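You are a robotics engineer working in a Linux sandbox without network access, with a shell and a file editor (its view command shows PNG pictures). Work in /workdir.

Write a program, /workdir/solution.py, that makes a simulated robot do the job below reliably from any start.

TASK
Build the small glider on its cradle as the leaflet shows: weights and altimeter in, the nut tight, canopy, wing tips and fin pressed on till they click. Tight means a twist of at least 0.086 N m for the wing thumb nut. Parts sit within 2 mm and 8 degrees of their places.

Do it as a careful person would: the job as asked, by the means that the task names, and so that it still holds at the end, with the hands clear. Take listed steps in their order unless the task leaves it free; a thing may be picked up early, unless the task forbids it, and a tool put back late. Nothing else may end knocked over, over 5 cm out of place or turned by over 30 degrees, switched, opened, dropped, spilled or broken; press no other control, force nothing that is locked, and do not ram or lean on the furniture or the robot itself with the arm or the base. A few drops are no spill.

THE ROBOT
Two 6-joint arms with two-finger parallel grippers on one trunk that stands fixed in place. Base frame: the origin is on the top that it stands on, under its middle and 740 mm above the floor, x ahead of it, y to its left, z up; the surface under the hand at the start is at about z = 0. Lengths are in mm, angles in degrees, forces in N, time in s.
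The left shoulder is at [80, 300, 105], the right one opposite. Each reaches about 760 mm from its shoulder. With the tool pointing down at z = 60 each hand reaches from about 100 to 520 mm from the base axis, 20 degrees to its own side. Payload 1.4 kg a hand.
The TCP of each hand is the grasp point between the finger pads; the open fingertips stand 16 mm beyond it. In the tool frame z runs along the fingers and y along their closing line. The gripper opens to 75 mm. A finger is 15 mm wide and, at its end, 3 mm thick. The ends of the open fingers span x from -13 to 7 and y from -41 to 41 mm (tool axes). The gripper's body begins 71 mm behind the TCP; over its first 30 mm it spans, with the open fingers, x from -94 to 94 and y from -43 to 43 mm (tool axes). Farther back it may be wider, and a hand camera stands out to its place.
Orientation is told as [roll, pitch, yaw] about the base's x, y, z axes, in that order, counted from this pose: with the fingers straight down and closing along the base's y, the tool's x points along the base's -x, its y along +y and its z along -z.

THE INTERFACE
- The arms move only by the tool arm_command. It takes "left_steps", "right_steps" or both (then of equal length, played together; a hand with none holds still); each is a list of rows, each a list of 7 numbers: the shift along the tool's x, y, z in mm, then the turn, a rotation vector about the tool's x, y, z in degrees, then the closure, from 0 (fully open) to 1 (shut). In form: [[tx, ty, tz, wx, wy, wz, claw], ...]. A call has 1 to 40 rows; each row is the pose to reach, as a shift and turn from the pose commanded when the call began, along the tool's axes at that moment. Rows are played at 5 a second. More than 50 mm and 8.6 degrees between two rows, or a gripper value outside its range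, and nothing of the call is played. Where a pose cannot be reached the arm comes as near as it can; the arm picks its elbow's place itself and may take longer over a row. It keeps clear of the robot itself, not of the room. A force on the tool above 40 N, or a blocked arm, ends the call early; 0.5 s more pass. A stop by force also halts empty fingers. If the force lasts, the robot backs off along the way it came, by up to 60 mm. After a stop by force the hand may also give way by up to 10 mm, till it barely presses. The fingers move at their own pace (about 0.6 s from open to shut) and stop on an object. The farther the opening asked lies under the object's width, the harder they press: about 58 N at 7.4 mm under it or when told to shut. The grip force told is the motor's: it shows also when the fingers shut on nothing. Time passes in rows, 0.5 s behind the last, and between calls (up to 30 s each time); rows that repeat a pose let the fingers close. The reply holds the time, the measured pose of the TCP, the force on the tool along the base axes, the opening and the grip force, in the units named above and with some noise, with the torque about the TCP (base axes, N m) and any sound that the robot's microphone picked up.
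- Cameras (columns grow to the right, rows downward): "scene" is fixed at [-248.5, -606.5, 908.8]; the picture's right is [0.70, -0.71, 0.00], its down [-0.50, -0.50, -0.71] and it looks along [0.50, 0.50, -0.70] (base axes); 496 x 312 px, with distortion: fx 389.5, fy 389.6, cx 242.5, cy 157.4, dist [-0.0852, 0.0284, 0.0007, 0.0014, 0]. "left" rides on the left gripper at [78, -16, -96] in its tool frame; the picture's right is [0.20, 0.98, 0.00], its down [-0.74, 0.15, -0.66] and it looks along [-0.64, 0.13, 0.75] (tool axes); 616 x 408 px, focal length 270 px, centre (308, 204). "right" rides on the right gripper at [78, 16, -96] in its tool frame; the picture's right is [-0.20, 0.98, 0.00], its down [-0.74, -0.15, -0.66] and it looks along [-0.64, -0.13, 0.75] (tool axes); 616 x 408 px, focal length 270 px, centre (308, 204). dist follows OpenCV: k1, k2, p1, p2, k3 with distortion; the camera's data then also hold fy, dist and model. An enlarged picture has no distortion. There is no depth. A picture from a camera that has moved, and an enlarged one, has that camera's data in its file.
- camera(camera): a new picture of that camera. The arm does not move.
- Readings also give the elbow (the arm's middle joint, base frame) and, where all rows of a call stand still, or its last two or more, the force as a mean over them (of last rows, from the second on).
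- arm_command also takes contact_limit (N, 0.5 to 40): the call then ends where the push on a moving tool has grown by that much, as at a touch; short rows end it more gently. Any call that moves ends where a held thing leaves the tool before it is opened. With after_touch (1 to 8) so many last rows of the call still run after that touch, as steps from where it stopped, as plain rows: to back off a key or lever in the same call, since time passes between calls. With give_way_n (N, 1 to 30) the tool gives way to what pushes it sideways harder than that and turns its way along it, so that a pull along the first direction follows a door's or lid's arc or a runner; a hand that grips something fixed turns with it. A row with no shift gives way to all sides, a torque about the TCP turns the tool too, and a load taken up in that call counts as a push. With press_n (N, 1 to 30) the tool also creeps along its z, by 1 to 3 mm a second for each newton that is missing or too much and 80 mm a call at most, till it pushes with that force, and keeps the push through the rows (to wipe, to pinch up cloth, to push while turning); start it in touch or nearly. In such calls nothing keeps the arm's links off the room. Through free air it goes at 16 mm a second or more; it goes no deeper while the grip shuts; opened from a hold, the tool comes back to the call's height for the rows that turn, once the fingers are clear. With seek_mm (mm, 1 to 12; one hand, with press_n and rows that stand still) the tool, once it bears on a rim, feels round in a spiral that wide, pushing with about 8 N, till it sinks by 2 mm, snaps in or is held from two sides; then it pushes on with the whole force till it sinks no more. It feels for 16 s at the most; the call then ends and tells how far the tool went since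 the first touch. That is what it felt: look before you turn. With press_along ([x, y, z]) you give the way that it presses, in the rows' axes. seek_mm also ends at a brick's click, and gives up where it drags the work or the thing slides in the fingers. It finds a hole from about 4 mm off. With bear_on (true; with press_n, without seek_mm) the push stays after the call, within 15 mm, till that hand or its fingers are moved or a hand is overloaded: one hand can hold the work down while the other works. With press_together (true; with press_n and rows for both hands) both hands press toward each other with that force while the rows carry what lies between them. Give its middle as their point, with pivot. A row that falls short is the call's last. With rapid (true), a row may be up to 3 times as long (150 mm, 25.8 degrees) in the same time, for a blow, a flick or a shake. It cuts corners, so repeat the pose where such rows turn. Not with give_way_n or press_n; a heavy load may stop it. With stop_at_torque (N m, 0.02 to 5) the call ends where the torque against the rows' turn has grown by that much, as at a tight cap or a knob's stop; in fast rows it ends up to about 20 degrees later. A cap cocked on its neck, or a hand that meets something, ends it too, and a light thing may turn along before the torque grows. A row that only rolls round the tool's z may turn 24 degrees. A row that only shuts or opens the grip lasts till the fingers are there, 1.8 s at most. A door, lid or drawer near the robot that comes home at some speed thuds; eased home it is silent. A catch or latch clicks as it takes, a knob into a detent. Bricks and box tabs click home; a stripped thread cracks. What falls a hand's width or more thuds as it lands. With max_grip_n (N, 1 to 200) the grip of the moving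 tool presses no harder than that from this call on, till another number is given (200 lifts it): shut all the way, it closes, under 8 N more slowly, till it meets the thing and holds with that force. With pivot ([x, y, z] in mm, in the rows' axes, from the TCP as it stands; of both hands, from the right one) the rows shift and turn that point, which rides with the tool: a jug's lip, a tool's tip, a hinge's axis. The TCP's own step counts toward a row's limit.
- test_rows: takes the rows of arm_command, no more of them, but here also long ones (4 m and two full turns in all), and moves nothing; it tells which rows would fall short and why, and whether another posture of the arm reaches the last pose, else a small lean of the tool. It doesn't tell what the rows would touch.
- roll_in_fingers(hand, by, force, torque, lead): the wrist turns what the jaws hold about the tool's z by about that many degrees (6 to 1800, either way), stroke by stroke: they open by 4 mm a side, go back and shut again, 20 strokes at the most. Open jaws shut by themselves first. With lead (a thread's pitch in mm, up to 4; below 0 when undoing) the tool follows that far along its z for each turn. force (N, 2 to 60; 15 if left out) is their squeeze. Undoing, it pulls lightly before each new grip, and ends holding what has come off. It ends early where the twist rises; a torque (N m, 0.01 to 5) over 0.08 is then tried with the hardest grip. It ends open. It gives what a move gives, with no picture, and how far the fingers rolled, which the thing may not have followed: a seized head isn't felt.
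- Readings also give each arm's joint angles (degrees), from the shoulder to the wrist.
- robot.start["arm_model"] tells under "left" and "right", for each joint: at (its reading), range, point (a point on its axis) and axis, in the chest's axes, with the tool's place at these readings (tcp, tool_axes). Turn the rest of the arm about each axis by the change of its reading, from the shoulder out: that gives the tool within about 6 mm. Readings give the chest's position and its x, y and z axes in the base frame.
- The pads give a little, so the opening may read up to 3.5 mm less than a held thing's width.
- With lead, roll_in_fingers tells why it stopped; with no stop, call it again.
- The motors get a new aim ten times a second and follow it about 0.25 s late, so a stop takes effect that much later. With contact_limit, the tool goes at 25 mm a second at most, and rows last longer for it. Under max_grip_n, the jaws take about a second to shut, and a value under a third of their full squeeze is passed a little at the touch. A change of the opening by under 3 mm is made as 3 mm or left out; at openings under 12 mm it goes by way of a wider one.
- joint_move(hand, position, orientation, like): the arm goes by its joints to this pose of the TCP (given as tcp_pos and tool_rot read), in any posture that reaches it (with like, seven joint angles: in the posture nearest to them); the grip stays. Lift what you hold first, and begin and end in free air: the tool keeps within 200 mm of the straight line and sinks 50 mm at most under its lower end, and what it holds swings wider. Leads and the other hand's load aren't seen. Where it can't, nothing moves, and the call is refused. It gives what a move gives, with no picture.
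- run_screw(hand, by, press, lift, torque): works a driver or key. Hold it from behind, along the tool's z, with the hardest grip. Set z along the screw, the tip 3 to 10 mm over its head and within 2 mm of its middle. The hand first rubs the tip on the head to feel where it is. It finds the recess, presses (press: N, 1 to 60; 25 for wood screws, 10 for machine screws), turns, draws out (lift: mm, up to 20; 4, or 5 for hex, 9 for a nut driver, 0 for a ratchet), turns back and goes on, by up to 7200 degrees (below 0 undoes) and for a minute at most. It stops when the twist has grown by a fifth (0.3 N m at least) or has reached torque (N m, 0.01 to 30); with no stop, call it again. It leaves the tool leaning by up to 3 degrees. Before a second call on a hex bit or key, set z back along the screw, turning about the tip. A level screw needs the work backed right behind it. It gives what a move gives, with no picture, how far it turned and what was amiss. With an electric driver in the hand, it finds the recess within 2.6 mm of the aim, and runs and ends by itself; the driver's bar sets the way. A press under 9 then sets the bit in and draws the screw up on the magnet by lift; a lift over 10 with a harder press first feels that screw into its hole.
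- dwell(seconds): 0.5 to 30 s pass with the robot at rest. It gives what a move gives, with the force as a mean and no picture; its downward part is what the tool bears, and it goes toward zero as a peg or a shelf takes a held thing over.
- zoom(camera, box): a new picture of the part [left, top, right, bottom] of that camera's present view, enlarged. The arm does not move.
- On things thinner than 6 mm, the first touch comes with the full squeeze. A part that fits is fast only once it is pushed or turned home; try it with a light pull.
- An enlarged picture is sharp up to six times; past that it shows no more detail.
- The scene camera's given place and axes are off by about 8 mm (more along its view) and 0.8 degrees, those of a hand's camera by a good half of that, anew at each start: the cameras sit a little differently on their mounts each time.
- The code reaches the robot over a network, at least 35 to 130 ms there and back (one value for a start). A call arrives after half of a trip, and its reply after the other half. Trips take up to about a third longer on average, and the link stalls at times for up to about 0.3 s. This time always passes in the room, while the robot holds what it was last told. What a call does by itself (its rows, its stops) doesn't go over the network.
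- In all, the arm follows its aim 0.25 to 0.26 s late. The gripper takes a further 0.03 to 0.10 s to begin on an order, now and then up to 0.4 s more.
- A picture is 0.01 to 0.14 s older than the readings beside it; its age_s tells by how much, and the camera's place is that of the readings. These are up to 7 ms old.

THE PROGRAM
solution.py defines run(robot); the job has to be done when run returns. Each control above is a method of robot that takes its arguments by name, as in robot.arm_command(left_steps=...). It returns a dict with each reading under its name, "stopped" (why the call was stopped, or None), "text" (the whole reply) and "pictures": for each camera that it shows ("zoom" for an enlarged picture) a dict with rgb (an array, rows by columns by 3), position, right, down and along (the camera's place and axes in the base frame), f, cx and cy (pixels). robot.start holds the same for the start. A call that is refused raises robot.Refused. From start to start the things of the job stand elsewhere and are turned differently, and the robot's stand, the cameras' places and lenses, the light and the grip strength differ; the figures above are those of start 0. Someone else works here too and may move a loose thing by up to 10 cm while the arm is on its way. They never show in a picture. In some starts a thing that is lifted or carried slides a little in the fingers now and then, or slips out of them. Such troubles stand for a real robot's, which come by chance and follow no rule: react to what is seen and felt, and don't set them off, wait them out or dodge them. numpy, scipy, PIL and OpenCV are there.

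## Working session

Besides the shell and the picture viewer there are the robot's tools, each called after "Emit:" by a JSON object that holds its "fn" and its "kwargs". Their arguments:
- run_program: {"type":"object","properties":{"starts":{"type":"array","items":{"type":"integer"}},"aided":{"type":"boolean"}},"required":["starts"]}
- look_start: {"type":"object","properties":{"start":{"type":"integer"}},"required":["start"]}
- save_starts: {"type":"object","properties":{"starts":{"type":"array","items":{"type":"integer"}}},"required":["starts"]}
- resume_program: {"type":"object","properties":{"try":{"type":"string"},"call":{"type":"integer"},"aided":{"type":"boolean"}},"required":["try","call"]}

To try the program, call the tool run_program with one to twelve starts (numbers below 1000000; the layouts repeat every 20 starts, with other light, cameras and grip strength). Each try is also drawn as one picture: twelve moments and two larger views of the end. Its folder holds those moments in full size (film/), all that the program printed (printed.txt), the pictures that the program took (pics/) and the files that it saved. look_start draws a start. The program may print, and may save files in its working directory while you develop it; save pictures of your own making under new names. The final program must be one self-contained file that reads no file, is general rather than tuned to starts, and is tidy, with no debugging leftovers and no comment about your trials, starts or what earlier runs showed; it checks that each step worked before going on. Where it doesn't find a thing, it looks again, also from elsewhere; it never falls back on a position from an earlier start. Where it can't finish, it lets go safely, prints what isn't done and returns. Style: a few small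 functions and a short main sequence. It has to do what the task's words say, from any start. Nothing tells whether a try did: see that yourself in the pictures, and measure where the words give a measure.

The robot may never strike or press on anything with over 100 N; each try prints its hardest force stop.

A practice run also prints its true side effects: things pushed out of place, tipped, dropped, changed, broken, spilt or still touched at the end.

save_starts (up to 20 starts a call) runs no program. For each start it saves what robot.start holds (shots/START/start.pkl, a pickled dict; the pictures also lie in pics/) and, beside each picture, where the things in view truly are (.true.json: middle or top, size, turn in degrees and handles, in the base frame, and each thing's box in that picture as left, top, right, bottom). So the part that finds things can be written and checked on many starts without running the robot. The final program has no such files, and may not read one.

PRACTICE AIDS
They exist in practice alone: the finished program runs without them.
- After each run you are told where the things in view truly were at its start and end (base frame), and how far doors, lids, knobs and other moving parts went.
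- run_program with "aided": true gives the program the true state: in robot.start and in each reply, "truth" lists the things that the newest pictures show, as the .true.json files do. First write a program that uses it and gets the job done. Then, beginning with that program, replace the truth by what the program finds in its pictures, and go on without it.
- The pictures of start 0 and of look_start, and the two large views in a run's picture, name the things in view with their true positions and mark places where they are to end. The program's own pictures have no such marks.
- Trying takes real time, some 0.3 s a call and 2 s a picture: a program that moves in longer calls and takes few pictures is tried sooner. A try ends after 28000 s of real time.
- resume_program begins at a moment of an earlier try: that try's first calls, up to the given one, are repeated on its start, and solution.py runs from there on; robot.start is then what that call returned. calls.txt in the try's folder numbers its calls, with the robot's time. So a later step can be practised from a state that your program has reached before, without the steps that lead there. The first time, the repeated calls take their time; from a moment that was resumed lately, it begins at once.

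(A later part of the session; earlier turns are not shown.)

```bash
cd /workdir && cat src/e_see.py
```

```text
# ------------------------------------------------------------------------------------------------------------ seeing

@dataclass
class View:
    arm: Arm
    pictures: list
    camera: np.ndarray
    hand: list  # the parts of the hands, which hide things


def grown(mask, pixels):
    return cv2.dilate(mask, np.ones((2 * pixels + 1,) * 2, np.uint8))


def alike(a, b):
    return a in (b, "printed") or (a in HUES and b in HUES and abs(HUES[a][0] - HUES[b][0]) < HUES[a][1] + HUES[b][1] + 2)


def cover(thing, T, view, picture, evidence):
    """How well the thing at the pose T covers the pixels of its colour, 1 at best."""
    silhouette = picture.silhouette(thing.coloured, inv(view.camera) @ T)
    area = silhouette.sum() + 1.0
    inside, around = evidence[silhouette > 0], evidence[grown(silhouette, int(area ** 0.5 / 5) + 1) > silhouette]
    return (inside.sum() - (around > 0).sum()) / max((inside != 0).sum(), 0.5 * area)


class Bench:
    """What is known of the things on the table, and how the hand cameras keep it up to date."""

    def __init__(self, robot):
        self.robot = robot
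        self.sounds = []
        self.failures = []  # poses of the tool at which a grasp went wrong
        self.arms = [Arm(robot, side, self.sounds) for side in ("left", "right")]
        self.fixtures, self.parts = make_kit()
        self.canopy, self.wing, self.nut = (self.parts[k] for k in (3, 4, 6))

    def other(self, arm):
        return self.arms[arm is self.arms[0]]

    def holder(self, thing):
        return next((arm for arm in self.arms if arm.held is thing), None)

    def known(self, *but):
        return [thing for thing in self.fixtures + self.parts if thing.pose is not None and thing not in but]

    def blockers(self, view, thing):
        return view.hand + [(other.shape, other.pose, 0.0) for other in self.known(thing)]

    def photo(self, arm):
        picture = Picture(self.robot.camera(camera=arm.side)["pictures"][arm.side], arm.grey)
        arm.grey = picture.grey
        return picture

    def zoom(self, arm, wide, camera, point, width):
        """An enlarged picture of so many mm round the point."""
        seen = inv(camera)[:3] @ np.r_[point, 1]
        half = wide.size / 2 * np.clip(width * wide.f / max(seen[2], 1) / wide.size[1], 1 / 6, 0.9)
        middle = np.clip(wide.project(seen), half, wide.size - half)
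        box = np.r_[middle - half, middle + half].astype(int).tolist()
        return Picture(self.robot.zoom(camera=arm.side, box=box)["pictures"]["zoom"], wide.grey)

    def look(self, arm, *details):
        """Takes a picture, and one more of each detail (point, width); corrects the arm's and the things' poses."""
        arm.take_in(self.robot.dwell(seconds=0.5))
        pictures = [self.photo(arm)]
        camera, covariance = arm.calibration.predict(arm.q, arm.mount)
        other = self.other(arm)
        beyond = other.fingers(other.tool, 2.5) if other.calibration else []
        hand = arm.fingers(arm.tool, 2.5) + beyond
        things = self.known(other.held)
        if arm.held:
            arm.square(arm.held, arm.anchor)
        doubt = np.sqrt(np.diag(covariance) @ spread(1, 3 ** 2) / 3)
        eye = hunt(pictures[0], camera, covariance, *self.landmarks(camera, arm)) if doubt > 5 else camera
        levels = [level for level in (5, 3) if level < 2 * doubt] + [1.6, 0.8]
        eye, posterior, places = fit(pictures, camera, covariance, things, hand, levels, eye, arm.held)
        pictures += [self.zoom(arm, pictures[0], eye, *detail) for detail in details]
        if details:
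            eye, posterior, places = fit(pictures, camera, covariance, things, hand, (1.0, 0.5, 0.25), eye, arm.held, places)
        view = View(arm, pictures, eye, arm.fingers(eye @ inv(arm.mount), 2.5) + beyond)
        if arm.held:
            k = things.index(arm.held)
            places[k] = self.after_slide(view, arm.held, places[k])
        shares = [agreement(pictures, eye, thing.shape, T, view.hand + [(t.shape, U, 0.0) for t, U in zip(things, places) if t is not thing])
                  for thing, T in zip(things, places)]
        view.shares = dict(zip(things, shares))
        share, count = np.array([s for thing, s in view.shares.items() if thing in self.fixtures or (s[0] > 0.3 and thing is not arm.held)]).T
        view.trust = share @ count / (count.sum() + 10)
        if view.trust > 0.55:
            arm.calibration.correct(arm.q, arm.mount, eye, posterior)
        for thing, T, (share, count) in zip(things, places, shares):
            if share > 0.5 and count > 15 and thing is arm.held:
                arm.grip = arm.mount @ inv(eye) @ T
                thing.pose = arm.tool @ arm.grip
                if norm(step_between(arm.anchor, arm.grip) * spread(1, 0.5)) > 1.5:
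                    arm.anchor = arm.grip
            elif share > 0.5 and count > 15 and view.trust > 0.55:
                thing.pose = T
        return view

    def after_slide(self, view, thing, T):
        """The pose of a held thing that fits the view clearly better than T, if it has slid in the fingers."""
        blockers = self.blockers(view, thing)
        share = agreement(view.pictures, view.camera, thing.shape, T, blockers)[0]
        for start in (pose(), raised(pose(), -4)) if share < 0.7 else ():
            guess = Thing("guess", thing.shape, start @ T, SLID, heading=thing.heading)
            U = fit(view.pictures, view.camera, 1e-6 * np.eye(6), [guess], blockers, (3, 2, 1, 0.5), held=guess)[2][0]
            better, count = agreement(view.pictures, view.camera, thing.shape, U, blockers)
            note("slide?", round(share, 2), round(better, 2), count, step_between(T, U).round(1))
            if better > share + 0.15 and count > 30:
                return U
        return T

    def landmarks(self, camera, arm):
        """Points on the outlines of the brightly coloured things, and their colours."""
        points, colours = [], []
        for thing in self.known(arm.held):
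            eye = (inv(thing.pose) @ camera)[:3, 3]
            s = thing.shape.outline(eye, 0.015)
            keep = s["rim"] & (s["colour"] >= COLOURS.index("red")) & (s["colour"] != COLOURS.index("tan"))
            keep &= ~thing.shape.hides(eye, s["point"] + 1.5 * s["out"] + 60 * unit(s["point"] - eye), 0)
            points.append(apply(thing.pose, s["point"][keep]))
            colours.append(s["colour"][keep])
        return np.vstack(points), np.concatenate(colours)

    def calibrate_mount(self, arm):
        """Finds where the camera truly sits on the hand from the outlines of the open fingers."""
        pictures = [self.photo(arm), Picture(self.robot.start["pictures"][arm.side])]
        covariance = np.diag(spread(5, 0.4) ** 2)
        fingers = [Thing("finger", shape, pose(side * OPEN / 2 * Y), STILL) for side, shape in FINGERS.items()]
        points = np.vstack([visible_edges(pictures[0], arm.mount, t.shape, t.pose, [])["point"] for t in fingers])
        starts = [hunt(picture, arm.mount, covariance, points, np.full(len(points), COLOURS.index("dark"))) for picture in pictures]
        mounts = [fit(pictures, arm.mount, covariance, fingers, [], (1.5, 1, 0.5, 0.3, 0.3), start)[0] for start in starts]
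        arm.mount = max(mounts, key=lambda mount: sum(agreement(pictures, mount, t.shape, t.pose, [])[0] for t in fingers))

    def evidence(self, view, picture, thing):
        """For each pixel: 1 where it has the thing's colour, 0 where other things may hide it, -1 elsewhere."""
        hidden, confusing = np.zeros((2, *picture.size[::-1]), np.uint8)
        for shape, T, margin in self.blockers(view, thing):
            hidden |= picture.silhouette(shape.solids, inv(view.camera) @ T)
            confusing |= picture.silhouette([s for s in shape.solids if margin or alike(s.colour, thing.colour)], inv(view.camera) @ T)
        blur = int(picture.f / 250) + 1
        own = (picture.masks[COLOURS.index(thing.colour)] > 0.5) & (grown(confusing, blur + 1) == 0)
        own = cv2.morphologyEx(own.astype(np.uint8), cv2.MORPH_CLOSE, np.ones((blur + 1, blur + 1)))
        cv2.drawContours(own, cv2.findContours(own, cv2.RETR_EXTERNAL, cv2.CHAIN_APPROX_SIMPLE)[0], -1, 1, -1)
        return np.where(own, 1, np.where(grown(hidden, blur + 1), 0, -1)).astype(np.float32)

    def blobs(self, view, picture, evidence, thing):
        """The places of the patches that could be the thing, the likeliest first."""
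        found = []
        size = np.sort(thing.shape.high - thing.shape.low)
        _, _, stats, middles = cv2.connectedComponentsWithStats((evidence > 0).astype(np.uint8))
        for area, uv in zip(stats[1:, cv2.CC_STAT_AREA], middles[1:]):
            place = self.on_floor(view, picture, uv, size[0] / 2)
            depth = (place - view.camera[:3, 3]) @ view.camera[:3, 2]
            share = area * (depth / picture.f) ** 2 / (size[1] * size[2])
            if area > 15 and 40 < depth < 550 and 0.15 < share < 2.5 and -450 < place[0] < 330 and -500 < place[1] < 600:
                found.append((abs(np.log(share)), place))
        return [place for _, place in sorted(found, key=lambda entry: entry[0])]

    @staticmethod
    def on_floor(view, picture, uv, height):
        eye, ray = view.camera[:3, 3], view.camera[:3, :3] @ picture.ray(uv)
        place = eye + ray * (BOARD_TOP + height - eye[2]) / min(ray[2], -0.01)
        return eye + ray * (floor_height(place) + height - eye[2]) / min(ray[2], -0.01)

    def matched(self, view, picture, small, thing, T):
        """The pose T, shifted along the floor to where its silhouette best fits the shrunk evidence; and how well."""
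        middle = apply(T, thing.shape.middle[None])[0]
        stencil = cv2.resize(picture.silhouette(thing.coloured, inv(view.camera) @ T).astype(np.float32), None,
                             fx=0.25, fy=0.25, interpolation=cv2.INTER_AREA)
        reach = int(stencil.sum() ** 0.5 * 0.7) + 2
        _, best, _, where = cv2.minMaxLoc(cv2.matchTemplate(np.pad(small, reach), stencil, cv2.TM_CCORR))
        uv = picture.project(inv(view.camera)[:3] @ np.r_[middle, 1]) + 4 * (np.array(where) - reach)
        return best, pose(self.on_floor(view, picture, uv, middle[2] - floor_height(middle)) - middle) @ T

    def guesses(self, view, picture, evidence, thing, place):
        """The ways of lying on the floor near the place whose silhouettes fit best."""
        small = cv2.resize(evidence, None, fx=0.25, fy=0.25, interpolation=cv2.INTER_AREA)
        scored = [(*self.matched(view, picture, small, thing, thing.lying(rest, place, yaw)), (k, yaw // 90))
                  for k, rest in enumerate(thing.rests) for yaw in thing.yaws(rest, 12)]
        kinds = {kind: T for _, T, kind in sorted(scored, key=lambda entry: entry[0])}
        poses = [self.matched(view, picture, small, thing, T)[1] for T in kinds.values()]
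        return sorted(poses, key=lambda T: -cover(thing, T, view, picture, evidence))[:4]

    def perched(self, view, thing, T):
        """Poses that look like T from the camera, but in which the thing rests on other things."""
        eye, middle = view.camera[:3, 3], apply(T, thing.shape.middle[None])[0]
        poses = {}
        for lift in (5, 25, 50, 75):
            for _ in range(2):
                U = thing.settled(pose((eye - middle) * lift / (eye - middle)[2]) @ T, self.known(thing))
                lift = apply(U, thing.shape.middle[None])[0, 2] - middle[2]
            poses[round(lift / 2)] = U
        return [U for level, U in poses.items() if level > 0]

    def judge(self, sighting, thing, T, slack):
        """Fits a guessed pose to the picture. Tells its rank, how well it fits, how much of it is in view, and the pose."""
        view, picture, _ = sighting
        blockers, guess = self.blockers(view, thing), Thing("guess", thing.shape, T, slack)
        levels = [level for level in (8, 4) if level < thing.shape.size / 20] + [2, 1, 0.5]
        T = fit([picture], view.camera, 1e-6 * np.eye(6), [guess], blockers, levels)[2][0]
        share, count = agreement([picture], view.camera, thing.shape, T, blockers)
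        shown = count / max(agreement([picture], view.camera, thing.shape, T, [])[1], 1)
        quality = (cover(thing, T, *sighting) + share) / 2
        before = max(cover(thing, T, *thing.sighting), 0) if thing.sighting else 0
        return quality + before / 2 + 0.03 * T[:3, 0] @ thing.facing - 0.06 * (slack is PERCHED), quality, shown, T

    def find(self, view, thing):
        """Searches a fresh view for the thing, lying anywhere. Tells how sure the find is, from 0 to 1."""
        wide = view.pictures[0]
        for place in self.blobs(view, wide, self.evidence(view, wide, thing), thing)[:3]:
            picture = self.zoom(view.arm, wide, view.camera, place, 1.3 * thing.shape.size + 15)
            sighting = view, picture, self.evidence(view, picture, thing)
            guesses = self.guesses(*sighting, thing, place)
            scored = [self.judge(sighting, thing, T, FLAT) for T in guesses]
            if max(scored, key=lambda entry: entry[0])[1] < 0.88:
                scored += [self.judge(sighting, thing, U, PERCHED) for T in guesses for U in self.perched(view, thing, T)]
            _, quality, shown, T = max(scored, key=lambda entry: entry[0])
            note("find", thing.name, [np.round(s[:3], 2).tolist() for s in sorted(scored, key=lambda s: -s[0])[:3]], "flipped %.2f" % max([s[0] for s in scored if s[3][:3, 0] @ T[:3, 0] < 0] + [0]), step_between(pose(), T).round(1), picture=(view, picture, thing, T))
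            if quality > 0.45:
                thing.pose, thing.slack, thing.sighting = T, LYING, sighting
                return min(quality, shown)
        return 0.0
```

```bash
cd /workdir && cat src/f_plan.py src/g_move.py
```

```text
# ---------------------------------------------------------------------------------------------------------- planning

def finger_skin(side):
    """Points on a finger's flank and rims, closer together at its tip."""
    fine, coarse = finger_hull(side).skin(4), finger_hull(side).skin(7)
    return np.vstack([fine[fine[:, 2] > -2], coarse[(coarse[:, 2] <= -2) & (abs(coarse[:, 1]) > 0.1)]])


FINGER_SKIN = {side: finger_skin(side) for side in (1, -1)}
BODY_SKIN = np.vstack([solid.skin(spacing) for solid, spacing in zip(HAND_BODY.solids, (22, 36))])
CAMERA_SKIN = box((-15, 15), (-15, 15), (-28, 2), "dark").skin(14)
SPARE = 4.0  # between each open finger and the thing


def hand_points(arm, gap):
    """Points on the hand, and how far each should keep from things."""
    points = np.vstack([skin + side * gap / 2 * Y for side, skin in FINGER_SKIN.items()] + [BODY_SKIN, apply(arm.mount, CAMERA_SKIN)])
    return points, np.minimum(0.3 + 0.06 * (16 - points[:, 2]), 8)


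def clearance(things, tools, points, margins, reach=12):
    """For each pose of the tool, how far its points stay beyond their margins from the floor and the things."""
    world = apply(tools, points)
    room = (world[..., 2] - floor_height(world) - margins).min(-1)
    low, high = world.min(-2) - reach - 8, world.max(-2) + reach + 8
    for thing in things:
        corners = apply(thing.pose, thing.shape.corners)
        near = np.flatnonzero((room > -5) & (low < corners.max(0)).all(-1) & (high > corners.min(0)).all(-1))
        distance = thing.shape.distance(apply(inv(thing.pose) @ tools[near], points), reach + 8)
        room[near] = np.minimum(room[near], (distance - margins).min(-1) + thing.leeway)
    return np.minimum(room, reach)


def obscured(things, point, eyes):
    """From which of the eyes the things hide the point."""
    flat = eyes.reshape(-1, 3)
    hidden = [thing.shape.hides(inv(thing.pose)[:3] @ np.r_[point, 1], apply(inv(thing.pose), flat), 3) for thing in things]
    return np.any(hidden, 0).reshape(eyes.shape[:-1])


def headroom(bench, arm, tool):
    """How far over a pose the tool has to be to have nothing between its fingers."""
    heights = np.array([30, 45, 60, 75])
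    return heights[np.argmax(clearance(bench.known(arm.held), raised(tool, heights), *hand_points(arm, 0)) > 5)]


def grasp_options(bench, arm, thing, T, rise, grasps=None):
    """For each grasp, the cost of having it on the thing at the pose T, and the best such pose of the tool."""
    grasps = grasps or thing.grasps
    tools = T @ thing.twins @ np.array([grasp.tool for grasp in grasps])[:, None]
    room = np.minimum(arm.room(tools), arm.room(raised(tools, rise)))
    cost = np.where((room > 3) & (tools[..., 2, 2] < -0.5), np.maximum(12 - room, 0) / 5 + 2 * (1 + tools[..., 2, 2]), np.inf)
    cost += 6 * tools[..., 2, 1] ** 2
    for failure in bench.failures:
        cost += 3 * np.maximum(1 - norm(step_between(tools, failure) * spread(1, 0.5), axis=-1) / 20, 0) ** 0.5
    cost += 2 * obscured(bench.known(thing), apply(T, thing.shape.middle[None])[0], tools[..., :3, :] @ arm.mount[:, 3] + 15 * Z)
    widths = np.array([round(grasp.width / 3) * 3 for grasp in grasps])
    for width in np.unique(widths):
        chosen = np.isfinite(cost) & (widths == width)[:, None]
        free = np.min([clearance(bench.known(thing), raised(tools[chosen], h), *hand_points(arm, width + 5), 5) for h in (0, 22, 45)], 0)
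        cost[chosen] += np.where(free > -4, (5 - free) / 4 - 2 * np.minimum(free - 1, 0), np.inf)
    return cost.min(1), tools[np.arange(len(grasps)), cost.argmin(1)]


def relay_places(bench, thing, count):
    """Poses on free patches of the board, so many for each way of lying, where the thing can be put down and taken anew."""
    things = bench.known(thing) + [Thing("wing to come", bench.wing.shape, bench.wing.goal)]
    spots = np.array(list(itertools.product(range(-170, 100, 15), range(-240, 250, 15), [0])))
    far = np.max([norm(spots - arm.stand, axis=1) for arm in bench.arms], 0)
    overhead = np.min([t.shape.distance(apply(inv(t.pose), spots + 70 * Z), 70) for t in things], 0)
    merit = overhead - 0.25 * np.maximum(far - 400, 0) - 0.02 * far
    spots, merit = spots[np.argsort(-merit)[:120]], -np.sort(-merit)[:120]
    places = []
    for rest in thing.rests:
        for yaw in thing.yaws(rest, 20):
            tries = pose(spots) @ thing.lying(rest, np.zeros(3), yaw)
            skin = apply(tries, thing.shape.skin(16))
            skin = np.concatenate([skin + height * Z for height in range(9, 100, 15)], 1)
            free = np.min([t.shape.distance(apply(inv(t.pose), skin), 35).min(1) for t in things], 0)
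            for _ in range(count):
                k = np.argmax(np.where(free > 8, merit + 2 * free, -999))
                places += [tries[k]] * int(free[k] > 8)
                free[norm(spots - spots[k], axis=1) < 70] = 0
    return places


def plan_carry(bench, thing, to_seat):
    """The arm, the grasp and the tool's pose to take the thing with, and where to put it down (None: on its seat)."""
    def options(T, rise):
        costs, tools = zip(*[grasp_options(bench, arm, thing, T, rise) for arm in bench.arms])
        return np.concatenate(costs), np.concatenate(tools)

    own = np.array([grasp.cost for grasp in thing.grasps] * 2)
    first, tools = options(thing.pose, 30)
    rise = thing.entry - thing.drop + 18
    seating = np.min([options(raised(thing.tilted(tilt), thing.drop), rise)[0] + tilt / 4 for tilt in thing.tilts], 0)
    for count, fair in ((0, 6), (1, 20), (4, 0)):
        places = [None, *relay_places(bench, thing, count)] if count else [None]
        costs = np.array([seating] + [options(T, 30)[0] for T in places[1:]])
        to_go = np.r_[0, np.full(len(places) - 1, np.inf)]
        for _ in range(3):
            onward = (to_go[:, None] + costs).min(0) + own
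            to_go = np.minimum(to_go, (costs + onward).min(1) + 4)
        total = to_go[:, None] + costs + own + first
        total[0] += 0 if to_seat else np.inf
        if total.min() < fair:
            break
    place, k = np.unravel_index(total.argmin(), total.shape)
    if np.isinf(total[place, k]):
        raise Setback("there is no way to grasp it")
    note("plan", thing.name, total.min().round(1), first[k].round(1), own[k].round(1), costs[place, k].round(1), seating.min().round(1), place)
    return bench.arms[k // len(thing.grasps)], thing.grasps[k % len(thing.grasps)], tools[k], places[place]


def lifted(arm, q, height):
    """Joint angles that hold the tool so much higher: straight up where the arm reaches, else by the shoulder."""
    up = inverse(raised(forward(q), height))
    return up if joint_room(up) > 2 else q - np.eye(6)[1] * np.degrees(height / norm(forward(q)[:2, 3]))


def travel(bench, arm, goal, opening=None):
    """Goes to the joint angles by the lowest arch that keeps the hand and its load clear."""
    points, margins = hand_points(arm, arm.gap if opening is None else opening)
    if arm.held:
        load = apply(arm.grip, arm.held.shape.skin(9))
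        points, margins = np.r_[points, load], np.r_[margins, 0.03 * norm(load, axis=1)]
    arches = []
    for up, down in sorted(itertools.product((0, 25, 50, 80, 120, 170), repeat=2), key=sum):
        way = [arm.aim, lifted(arm, arm.aim, up), lifted(arm, goal, down), goal]
        path = arm.route(*way[1:], pace=0.3)
        tools = arm.calibration.tool(path)
        from_ends = np.minimum(*[norm(step_between(tools, end) * spread(1, 2), axis=1) for end in tools[[0, -1]]])
        room = clearance(bench.known(arm.held), tools, points, margins, 16) - np.minimum(from_ends / 3, 16)
        if room[-1] < -6:
            raise Setback("there is no room for the hand")
        lack = -np.minimum(room, 0) - np.minimum(arm.room(tools), 0)
        arches.append((norm(lack) if joint_room(path).min() > -1 else 999, way))
        if arches[-1][0] < 1:
            break
    lack, way = min(arches, key=lambda arch: round(arch[0]))
    note("travel", arm.side, len(arches), round(lack, 1))
    arm.play([*arm.route(*way[1:], pace=0.7 if arm.held else 1.0), goal, goal, goal], opening)
    arm.haven = goal


def viewpoint(bench, arm, point, distance, bearing=None, but=None):
    """Joint angles from which the camera sees the point beside the fingers, if it can be along the bearing."""
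    yaws, leans = np.reshape(np.meshgrid(np.arange(0, 360, 15), np.arange(-45, 31, 15)), (2, -1))
    tools = turned(Z, yaws) @ turned(Y, leans + 180)
    rays = tools[:, :3, :3] @ unit(np.array([-0.3, 0.08 * arm.sign, 0.95]))
    eyes = point - distance * rays
    tools[:, :3, 3] = eyes - tools[:, :3, :3] @ arm.mount[:3, 3]
    q = arm.joints(tools)
    usable = (arm.room(tools) > 5) & (clearance(bench.known(arm.held), tools, *hand_points(arm, OPEN), 25) > 20)
    cost = np.where(usable, abs(q[:, 5]) / 90 + 3 * abs(rays[:, 2] + 0.8), np.inf)
    if bearing is not None:
        cost += 4 * (1 - rays[:, :2] @ bearing[:2])
    cost += 5 * obscured(bench.known(but), point, eyes)
    return cost.min(), q[cost.argmin()]


# ------------------------------------------------------------------------------------------------------ fine motions

def pushing(arm, q, point):
    """By how much the aim has to lead the joints for each N that a point of the tool is to push down with."""
    lifts = apply(arm.calibration.tool(q[..., None, :] + 0.01 * np.eye(6)), point[None])[..., 0, 2]
    lifts = lifts - apply(arm.calibration.tool(q), point[None])[..., 2]
    return -np.degrees(lifts / 0.01) / STIFFNESS


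def glide(arm, tools, force=0.0, **options):
    """Takes the tool through the poses, leading each joint by its friction, and pushes down meanwhile."""
    path = arm.joints(tools)
    path = path + arm.lead + FRICTION * np.tanh(np.gradient(path, axis=0) / 0.08) + force * pushing(arm, path, 16 * Z)
    arm.play(path, **options)


def shaken(path, first, last):
    """The path with a dying tremble on it, and a rest at its end."""
    tremble = np.linspace(first, last, len(path)) * (-1) ** np.arange(len(path))
    return [*(path + np.outer(tremble, SHAKE)), path[-1]]


def dipped(arm, q, height):
    """The joint angles after the shoulder alone has moved the tool down by so much."""
    return q + np.eye(6)[1] * np.degrees(height / (norm(forward(q)[:2, 3]) - SHOULDER))


def straight(q):
    """How far the shoulder alone can lower the tool before that takes it noticeably sideways."""
    x, y, z = forward(q)[:3, 3]
    return max(2.2 * np.hypot(x, y) / (abs(z) + 1), 6)


def miss(arm, target, point):
    """By what step a frame that rides with the tool would miss its place, if the shoulder alone lowered it there."""
    q = arm.q
    for _ in range(3):
        step = step_between(arm.calibration.tool(q) @ point, target @ point)
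        q = dipped(arm, q, -step[2])
    return step


def hover(arm, target, height, tolerance, point=np.eye(4)):
    """Brings the tool to rest so high over the target that the shoulder alone can take it the rest of the way.

    Tells whether it was there already.
    """
    goal, arm.lead[1] = dipped(arm, arm.joints(target), -height), 0
    for attempt in range(6):
        above = arm.tool[2, 3] - target[2, 3] - height
        error = miss(arm, target, point)
        note("   hover", attempt, error.round(2), "above %.1f" % above, "lead", arm.lead.round(2))
        if norm(error[:2]) < tolerance and norm(error[3:]) < 2.5 * tolerance + 0.5 and abs(above) < 4:
            return attempt == 0
        if attempt and arm.force[2] > 12:
            raise Setback("the hand meets something")
        rows = int(np.clip(abs(above) / 2.5, 8, 16))
        share = np.minimum(np.arange(1, rows + 1) / (rows if above > 6 else 2), 1)
        arm.play(shaken(arm.aim + np.outer(share, goal + arm.lead - arm.aim), 1.3, 0.3))
        astray = abs(arm.tool[2, 3] - target[2, 3] - height) > 3
        arm.lead = np.clip(arm.lead + 0.4 * (goal - arm.q) * [1, astray, 1, 1, 1, 1], -2, 2)
    if norm(miss(arm, target, point)[:2]) > 8:
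        raise Setback("the hand does not get there")
    return False


def height_over(arm, target, point):
    return (arm.tool @ point)[2, 3] - (target @ point)[2, 3]


def dip(arm, target, force, point=np.eye(4)):
    """Lowers the hovering tool to the target by the shoulder alone, so that friction keeps the other joints in place.

    Tells how far it stays above.
    """
    for gain in (0.75, 0.8, 0.8, 1, 1, 1):
        above = height_over(arm, target, point)
        note("   dip above %.1f" % above, step_between(arm.tool @ point, target @ point).round(1), arm.force, (arm.aim - arm.q).round(2))
        if above < 1 or arm.force[2] > force:
            break
        start = np.r_[arm.aim[0], max(arm.aim[1], arm.q[1] + 0.5), arm.aim[2:]]
        end = dipped(arm, start, max(gain * above, 2))
        arm.play([*np.linspace(start, end, int(above / 2.5) + 2), end])
    arm.lead[1] = 0.3
    return height_over(arm, target, point)


def sink(arm, target, force, point=np.eye(4)):
    """Lowers the trembling tool straight to the target, or till it bears the force. Tells how far it stays above."""
    push, before = 0.0, np.inf
    for _ in range(14):
        above = height_over(arm, target, point)
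        note("   sink above %.1f push %.1f" % (above, push), step_between(arm.tool @ point, target @ point).round(1), arm.force, (arm.aim - arm.q).round(2))
        if above < 0.8 or (push and arm.force[2] > force) or push > force + 3:
            break
        push = push + 2.5 if before - above < 1.5 else max(push - 1, 0)
        step = min(above, 3 if push else 7)
        end = arm.joints(raised(target, above - step)) + arm.lead + push * pushing(arm, arm.q, point[:3, 3])
        arm.play(shaken(np.linspace(arm.aim, end, 7)[1:], 1.2, 0.5))
        before = above
    return above


def press(arm, point, least, most):
    """Pushes straight down with a point of the tool, harder and harder, till it clicks."""
    start, give = arm.q + arm.lead, pushing(arm, arm.q, point)
    for force in range(least, most + 1, 3):
        if arm.clicked:
            break
        end = start + force * give
        arm.play([*np.linspace(arm.aim, end, 4)[1:], end])
        note("   press", force, arm.force, apply(arm.tool, point[None])[0].round(2))


def relax(arm):
    """Takes most of the force off the tool where it stands."""
    arm.lead[1] = 0
    arm.play(arm.route(arm.q + arm.lead, pace=0.4))


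def rise(arm, height, opening=None):
    """Lifts the tool straight up from where it stands."""
    start = arm.q + arm.lead
    path = [lifted(arm, start, h) for h in np.linspace(0, 1, 9)[1:] ** 1.5 * (height + 5)]
    arm.play(shaken(np.array(path), 0.6, 0.3), opening)


def grip(arm, opening, force=200):
    arm.play([arm.aim] * (5 if force == 200 else 6), opening, max_grip_n=force)
```

```bash
cd /workdir && cat src/h_skills.py
```

```text
# ------------------------------------------------------------------------------------------------------------ skills

def park(bench, arm):
    q = np.array([arm.sign * 15, -15, 100, 80, 90, 0.0])
    if norm(arm.aim - q) > 1:
        travel(bench, arm, q, None if arm.held else OPEN)


def alone(bench, arm):
    """Clears the other arm out of this one's way."""
    park(bench, bench.other(arm))


def visit(bench, point, distance, bearings=(None,), but=None, details=()):
    """Looks at the point with the hand that sees it best, if it can be along one of the bearings."""
    options = [(*viewpoint(bench, arm, point, distance, bearing, but), arm) for arm in bench.arms for bearing in bearings if not arm.held]
    cost, q, arm = min(options, key=lambda option: option[0] + np.nan_to_num(norm(option[1] - option[2].q)) / 200)
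    if np.isinf(cost):
        return None
    alone(bench, arm)
    travel(bench, arm, q, OPEN)
    return bench.look(arm, *details)


def get_ready(bench):
    """Finds the cameras' places on the hands, the board's place before the robot, and the loose parts."""
    for arm in bench.arms:
        arm.play(arm.route(lifted(arm, arm.q, 60)))
        for bearing in (-35, -50, -20, -5):
            arm.calibration = Calibration(np.r_[arm.base[:3, 3] - [390, -70, 0], 0, 0, 0], [45, 65, 3, 0.7, 0.7, 2])
            arm.jump(np.array([arm.sign * bearing, -8, 88, 82, 90, 0.0]))
            if bearing == -35:
                bench.calibrate_mount(arm)
            if bench.look(arm).trust > 0.55:
                break
        else:
            raise Impasse("the board is not to be seen")
        park(bench, arm)
    middle = np.mean([arm.stand - arm.base[:3, 3] for arm in bench.arms], 0)
    bench.fixtures.append(Thing("camera mast", mast_shape(), pose(middle), STILL))
    checkpoint(bench, 'ready')
    survey(bench, [thing for thing in bench.parts if thing.pose is None])
    checkpoint(bench, 'survey')


def inspect(bench, thing):
    """Takes a close look at a loose thing from its side, to be sure how it lies. Forgets it if it is not there."""
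    place, side = thing.middle, thing.pose[:3, 1]
    bearings = [[None], [side, -side]][len(thing.twins) == 1], [X, Y], [-Y, -X], [Y], [-Y]
    for choices in bearings:
        view = visit(bench, place, max(210, 0.8 * thing.shape.size), choices, thing)
        thing.pose = None
        if view and view.trust > 0.55 and bench.find(view, thing) > 0.7:
            return True
    thing.pose = thing.sighting = None
    return False


def survey(bench, wanted, *hints):
    """Searches the table for loose things, first round the hints."""
    points = [*hints, (-150, 80), (-150, 280), (-150, -120), (40, -100), (20, -330), (60, 100), (-280, 0), (-170, -330), (-300, 200),
              (-300, -200), (200, -250), (200, -60), (-60, 420)]
    for distance, bearings in ((290, [None]), (220, [Y, -Y])):
        for point in points:
            view = visit(bench, np.r_[point, BOARD_TOP], distance, bearings)
            spotted = [thing for thing in wanted if view and view.trust > 0.55 and bench.find(view, thing)]
            wanted = [thing for thing in wanted if not (thing in spotted and inspect(bench, thing))]
            if not wanted:
                return
    raise Impasse(f"the {wanted[0].name} is not to be found")


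def locate(bench, thing):
    """Makes sure by a close look where the thing is, and searches for it if it is gone."""
    hints = []
    if thing.pose is not None:
        view = visit(bench, thing.middle, 210, but=thing, details=[detail(thing)])
        if view and seen(view, thing):
            return
        hints, thing.facing = [thing.middle[:2]], thing.pose[:3, 0]
    thing.pose, thing.sighting, thing.placed = None, None, False
    survey(bench, [thing], *hints)


def detail(thing, T=None):
    """The part of a thing that is worth an enlarged picture."""
    T = thing.pose if T is None else T
    size = min(thing.shape.size, 70)
    return apply(T, np.array([[0, 0, thing.shape.middle[2] * 0.7]]))[0], size + 15


def seen(view, thing):
    share, count = view.shares.get(thing, (0, 0))
    return share > 0.5 and count > 15


def missing(view, thing):
    return view.shares[thing][1] > 15 and not seen(view, thing)


def widest(bench, arm, thing, tool, width):
    """The opening that leaves the fingers most room between the thing and its neighbours."""
    openings = np.minimum(width + 2 * np.array([2.5, 4, 6, 9]), OPEN)
    points = [hand_points(arm, opening) for opening in openings]
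    rooms = [clearance(bench.known(thing), tool[None], p, m - 3 * (p[:, 2] > 8))[0] for p, m in points]
    return openings[np.argmax(np.minimum(rooms, (openings - width) / 2) + openings / 50)]


def pick(bench, thing, to_seat):
    arm, grasp, tool, relay = plan_carry(bench, thing, to_seat)
    hold = inv(thing.pose) @ tool
    bench.failures.append(tool)
    opening = widest(bench, arm, thing, tool, grasp.width)
    top = headroom(bench, arm, tool)
    alone(bench, arm)
    travel(bench, arm, lifted(arm, arm.joints(tool), top + 10), opening)
    last = min(straight(arm.joints(tool)), 14)
    deeper = min(thing.deeper, abs(thing.pose[2, 3] - floor_height(thing.middle)) + 1)
    for height, tolerance in ((top - 10 - last, 2.0), (-deeper, 1.0)):
        if missing(bench.look(arm, detail(thing)), thing):
            raise Setback("it is not where it was")
        hover(arm, raised(thing.pose @ hold, height), last, tolerance)
    if not -3.5 < dip(arm, raised(thing.pose @ hold, -deeper), 7) < 2 + deeper:
        raise Setback("the fingers met something")
    grip(arm, 0)
    note("gap", arm.gap, grasp.width)
    if not arm.holds(grasp.width):
        raise Setback("the fingers did not close on it")
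    arm.ideal, thing.slack = inv(hold), GRIPPED
    arm.square(thing, inv(arm.tool) @ thing.pose, centred=True)
    view = bench.look(arm, detail(thing))
    arm.anchor = arm.grip = arm.mount @ inv(view.camera) @ thing.pose
    note("grip", step_between(inv(hold), arm.grip), seen(view, thing), (inv(arm.grip) - hold)[2, 3].round(1))
    if not -4 < (inv(arm.grip) - hold)[2, 3] + deeper < 3:
        thing.slack = LYING
        raise Setback("it is gripped at the wrong height")
    arm.held, arm.width, arm.origin, arm.relay, thing.slack = thing, grasp.width, thing.pose, relay, HELD
    bench.failures.pop()
    bench.sounds.clear()
    rise(arm, 30)


def let_go(bench, arm, slack):
    thing = arm.held
    relax(arm)
    thing.pose, thing.slack, arm.held = arm.tool @ arm.grip, slack, None
    grip(arm, widest(bench, arm, thing, arm.tool, arm.width))
    rise(arm, headroom(bench, arm, arm.tool))


def withdraw(bench, arm):
    try:
        relax(arm)
        if not arm.held and arm.gap > 0.4:
            grip(arm, min(arm.gap + 2 * SPARE, OPEN))
        rise(arm, headroom(bench, arm, arm.tool))
    except Setback:
        arm.play([arm.haven] * 3)


def best_twin(bench, arm, T, rise):
    """The cost of having the held thing at the pose T or one that looks the same, and the tool's pose for it."""
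    cost, tools = grasp_options(bench, arm, arm.held, T, rise, [Grasp(inv(arm.grip), arm.width, 0)])
    return cost[0], tools[0]


def put_down(bench, arm):
    thing, place = arm.held, arm.relay
    hold = inv(place) @ raised(best_twin(bench, arm, raised(place, 3), 25)[1], -3)
    bench.failures.append(place @ hold)
    alone(bench, arm)
    travel(bench, arm, lifted(arm, arm.joints(place @ hold), 30))
    bench.look(arm)
    hover(arm, place @ hold, min(straight(arm.q), 10), 2.0)
    if dip(arm, raised(place @ hold, -1.5), 5) > 8:
        raise Setback("it does not get down")
    bench.failures.pop()
    let_go(bench, arm, LYING * 1.5)
    thing.pose = nudged(thing.pose, step_between(thing.pose, place @ hold @ arm.grip) * [0, 0, 1, 1, 1, 0])
    thing.sighting = None
    if not seen(bench.look(arm, detail(thing)), thing):
        raise Setback("it did not stay where it was put down")


def second_opinion(bench, arm, own_view):
    """Lets the other hand's camera tell how far the held thing is from this hand's, which sees that poorly."""
    thing, helper = arm.held, bench.other(arm)
    x, y, _ = thing.middle - helper.stand
    if np.hypot(x, y) < 325:
        return
    if not thing.overhangs:
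        outward = pose(helper.stand * [1, 1, 0]) @ turned(Z, np.degrees(np.arctan2(y, x)))
        travel(bench, helper, helper.joints(outward @ pose((np.clip(np.hypot(x, y) - 250, 130, 330), 0, 210), 150 * Y)), OPEN)
    view = bench.look(helper, ((thing.middle + thing.goal[:3, 3]) / 2, 100))
    ray, shifts = unit(thing.middle - own_view.camera[:3, 3]), np.arange(-6, 6.1, 0.4)
    own, shares = ([agreement(v.pictures[1:], v.camera, thing.shape, pose(s * ray) @ thing.pose, bench.blockers(v, thing))[0] for s in shifts]
                   for v in (own_view, view))
    scores = np.add(own, shares) - (shifts / 15) ** 2
    best = (scores > scores.max() - 0.08) & (abs(shifts - shifts[scores.argmax()]) < 2)
    note("second opinion", shifts[best].mean().round(1), best.sum(), np.round([own[scores.argmax()], max(own), shares[scores.argmax()], np.median(shares)], 2), picture=(view, view.pictures[1], thing, pose(shifts[best].mean() * ray) @ thing.pose))
    if view.trust > 0.55 and shares[scores.argmax()] > max(0.6, np.median(shares) + 0.2):
        arm.anchor = arm.grip = inv(arm.tool) @ pose(shifts[best].mean() * ray) @ thing.pose
    if not thing.overhangs:
        park(bench, helper)


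def choose_relay(bench, arm):
    """Decides where the held thing is to be put down; where it came from, if the hand has room there."""
    places = [arm.origin, *relay_places(bench, arm.held, 2)]
    costs = [best_twin(bench, arm, raised(place, 3), 25)[0] - 4 * (place is arm.origin) for place in places]
    arm.relay = places[np.argmin(costs)]


def insert(bench, arm):
    """Lowers the held thing into its hole or onto its pins, and presses it if it has to click."""
    thing, spare = arm.held, arm.held.drop + 2
    options = [(*best_twin(bench, arm, raised(thing.tilted(tilt), spare), thing.entry - spare + 12), tilt) for tilt in thing.tilts]
    cost, tool, _ = min(options, key=lambda option: option[0] + option[2] / 4)
    note("seat", [(round(o[0], 1), o[2]) for o in options])
    if cost > 12:
        choose_relay(bench, arm)
        raise Setback("it cannot be placed as it is held")
    twin = inv(raised(thing.goal, spare)) @ tool @ arm.grip

    def target(shift, height):
        return pose(shift + height * Z) @ thing.goal @ twin @ inv(arm.grip)

    def point():
        return arm.grip @ inv(twin)

    def look():
        return bench.look(arm, (raised(thing.goal, thing.entry)[:3, 3], detail(thing)[1] + 10))

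    alone(bench, arm)
    travel(bench, arm, lifted(arm, arm.joints(target(0, thing.entry)), 22))
    if thing.overhangs:
        steady(bench, bench.other(arm))
    for attempt, offset in enumerate([0 * X, 0 * X, Y, -Y, X, -X]):
        if attempt == 1:
            second_opinion(bench, arm, look())
        for tolerance in (1.0, 0.6, 0.7, 0.8):
            look()
            if hover(arm, target(offset + thing.aside * X, thing.entry), 7, tolerance, point()):
                break
        dip(arm, target(offset + thing.aside * X, thing.entry - 3), 6, point())
        sink(arm, target(offset, thing.drop + bool(thing.button)), 7, point())
        look()
        off = step_between(thing.goal, arm.tool @ point())
        note("insert", off.round(2))
        checkpoint(bench, 'in%d' % bench.parts.index(thing))
        centred = norm(off[:2]) < 3.5
        if centred and thing.button and off[2] < 6:
            press(arm, point()[:3, 3], 6, 21)
        if arm.clicked or (centred and off[2] < thing.drop + 3.3):
            return
        relax(arm)
        rise(arm, thing.entry - off[2] + 14)
    choose_relay(bench, arm)
    raise Setback("it does not go in")


def fingertip_pose(arm, spot, least_lean):
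    """The most upright pose that has the fingertips on the spot, leaning away from the arm's base; and its merit."""
    x, y, _ = spot - arm.stand
    leans = np.arange(least_lean, 55, 5)
    tools = pose(spot) @ turned(Z, np.degrees(np.arctan2(y, x))) @ turned(Y, 180 - leans) @ pose((-5, 0, -16))
    merits = np.minimum(arm.room(raised(tools, 25)), 10) - leans / 50
    return tools[merits.argmax()], merits.max()


def come_down(bench, arm, tool):
    """Lowers the shut fingers from close above till they bear."""
    hover(arm, tool, 8, 1.5)
    dip(arm, tool, 7)


def steady(bench, arm):
    """Bears down on the wing, so that the nose stays down while the tail is pressed."""
    tool = fingertip_pose(arm, apply(bench.wing.pose, np.array([[-10, 75 * arm.sign, 7.45]]))[0], 30)[0]
    travel(bench, arm, lifted(arm, arm.joints(tool), 25), 0)
    bench.look(arm)
    come_down(bench, arm, tool)
    press(arm, FINGERTIP, 12, 12)


def push_home(bench, thing):
    """Presses a part that sits loosely on its seat with the shut fingers."""
    def button():
        return apply(thing.pose, np.array([thing.button]))[0]

    arm = max(bench.arms, key=lambda arm: fingertip_pose(arm, button(), 10)[1])
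    alone(bench, arm)
    travel(bench, arm, lifted(arm, arm.joints(fingertip_pose(arm, button(), 10)[0]), 25), 0)
    if thing.overhangs:
        steady(bench, bench.other(arm))
    bench.look(arm, detail(thing))
    come_down(bench, arm, fingertip_pose(arm, button(), 10)[0])
    press(arm, FINGERTIP, 9, 33)
    withdraw(bench, arm)
    if thing.overhangs:
        withdraw(bench, bench.other(arm))
    bench.look(arm, detail(thing))
    if not arm.clicked:
        thing.placed = False
        raise Setback("it does not click")


def best_stroke(bench, nut):
    """The arm that can turn the nut farthest in one go, and the tool's poses on that way in the nut's frame."""
    yaws, options = np.arange(360, -360, -7.5), []
    for arm, lean in itertools.product(bench.arms, range(-30, 31, 5)):
        tools = turned(Z, yaws) @ pose(5 * Z, 180 * Y) @ turned(Y, lean) @ pose((0.6, 0, -16))
        usable = arm.room(nut.goal @ tools) > 6
        usable &= clearance(bench.known(nut), nut.goal @ tools, *hand_points(arm, 40)) > 1
        ends = np.flatnonzero(~np.r_[False, usable, False])
        k = np.diff(ends).argmax()
        options.append((np.diff(ends)[k] - (lean / 10) ** 2, arm, tools[ends[k]:ends[k + 1] - 1]))
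    return max(options, key=lambda option: option[0])[1:]


def twist(arm):
    """The torque against tightening in N m, friction included: the mean of the reading and of the last joint's lag."""
    return (arm.reply[arm.side + "_moment"][2] + (arm.aim - arm.q)[5] * STIFFNESS[5] / 1000) / 2


def tighten(bench, nut):
    """Screws the nut down stroke by stroke, in short steps once it is near its seat, till it resists firmly."""
    arm, stroke = best_stroke(bench, nut)
    note('stroke', arm.side, len(stroke), arm.joints(nut.goal @ stroke[[0, -1]]).round(0))
    axis, idle = pose(nut.goal[:3, 3] * [1, 1, 0]), [0.075]
    alone(bench, arm)
    travel(bench, arm, lifted(arm, arm.joints(raised(axis, nut.pose[2, 3]) @ stroke[0]), 25), 40)
    bench.look(arm)
    hover(arm, raised(axis, nut.pose[2, 3]) @ stroke[0], 12, 2)
    for _ in range(int(4000 / 7.5 / len(stroke))):
        if not seen(bench.look(arm, detail(nut)), nut):
            raise Setback("it has left the bolt")
        level = nut.pose[2, 3] - nut.goal[2, 3]
        note('level', level, step_between(nut.goal, nut.pose), step_between(axis, nut.goal))
        hover(arm, raised(axis, nut.pose[2, 3]) @ stroke[0], 0, 1.6)
        grip(arm, 0, 35)
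        tools = raised(axis, (arm.tool @ inv(stroke[0]))[2, 3]) @ stroke
        for piece in np.array_split(tools[1:], 1 if level > 2.2 else (len(tools) - 1) // 3):
            glide(arm, piece, 5)
            tight = twist(arm) > np.median(idle) + 0.14
            note('turned', round(twist(arm), 3), arm.gap, arm.force, arm.reply[arm.side + '_moment'], (arm.aim - arm.q).round(2), step_between(piece[-1], arm.tool).round(1))
            if tight:
                break
            idle.append(twist(arm))
        glide(arm, piece[[-1, -1]])
        grip(arm, 40)
        if tight and level < 2.5:
            return rise(arm, 30)
        glide(arm, raised(axis, nut.pose[2, 3] + 1) @ stroke[::-1])
    raise Setback("it does not get tight")
```

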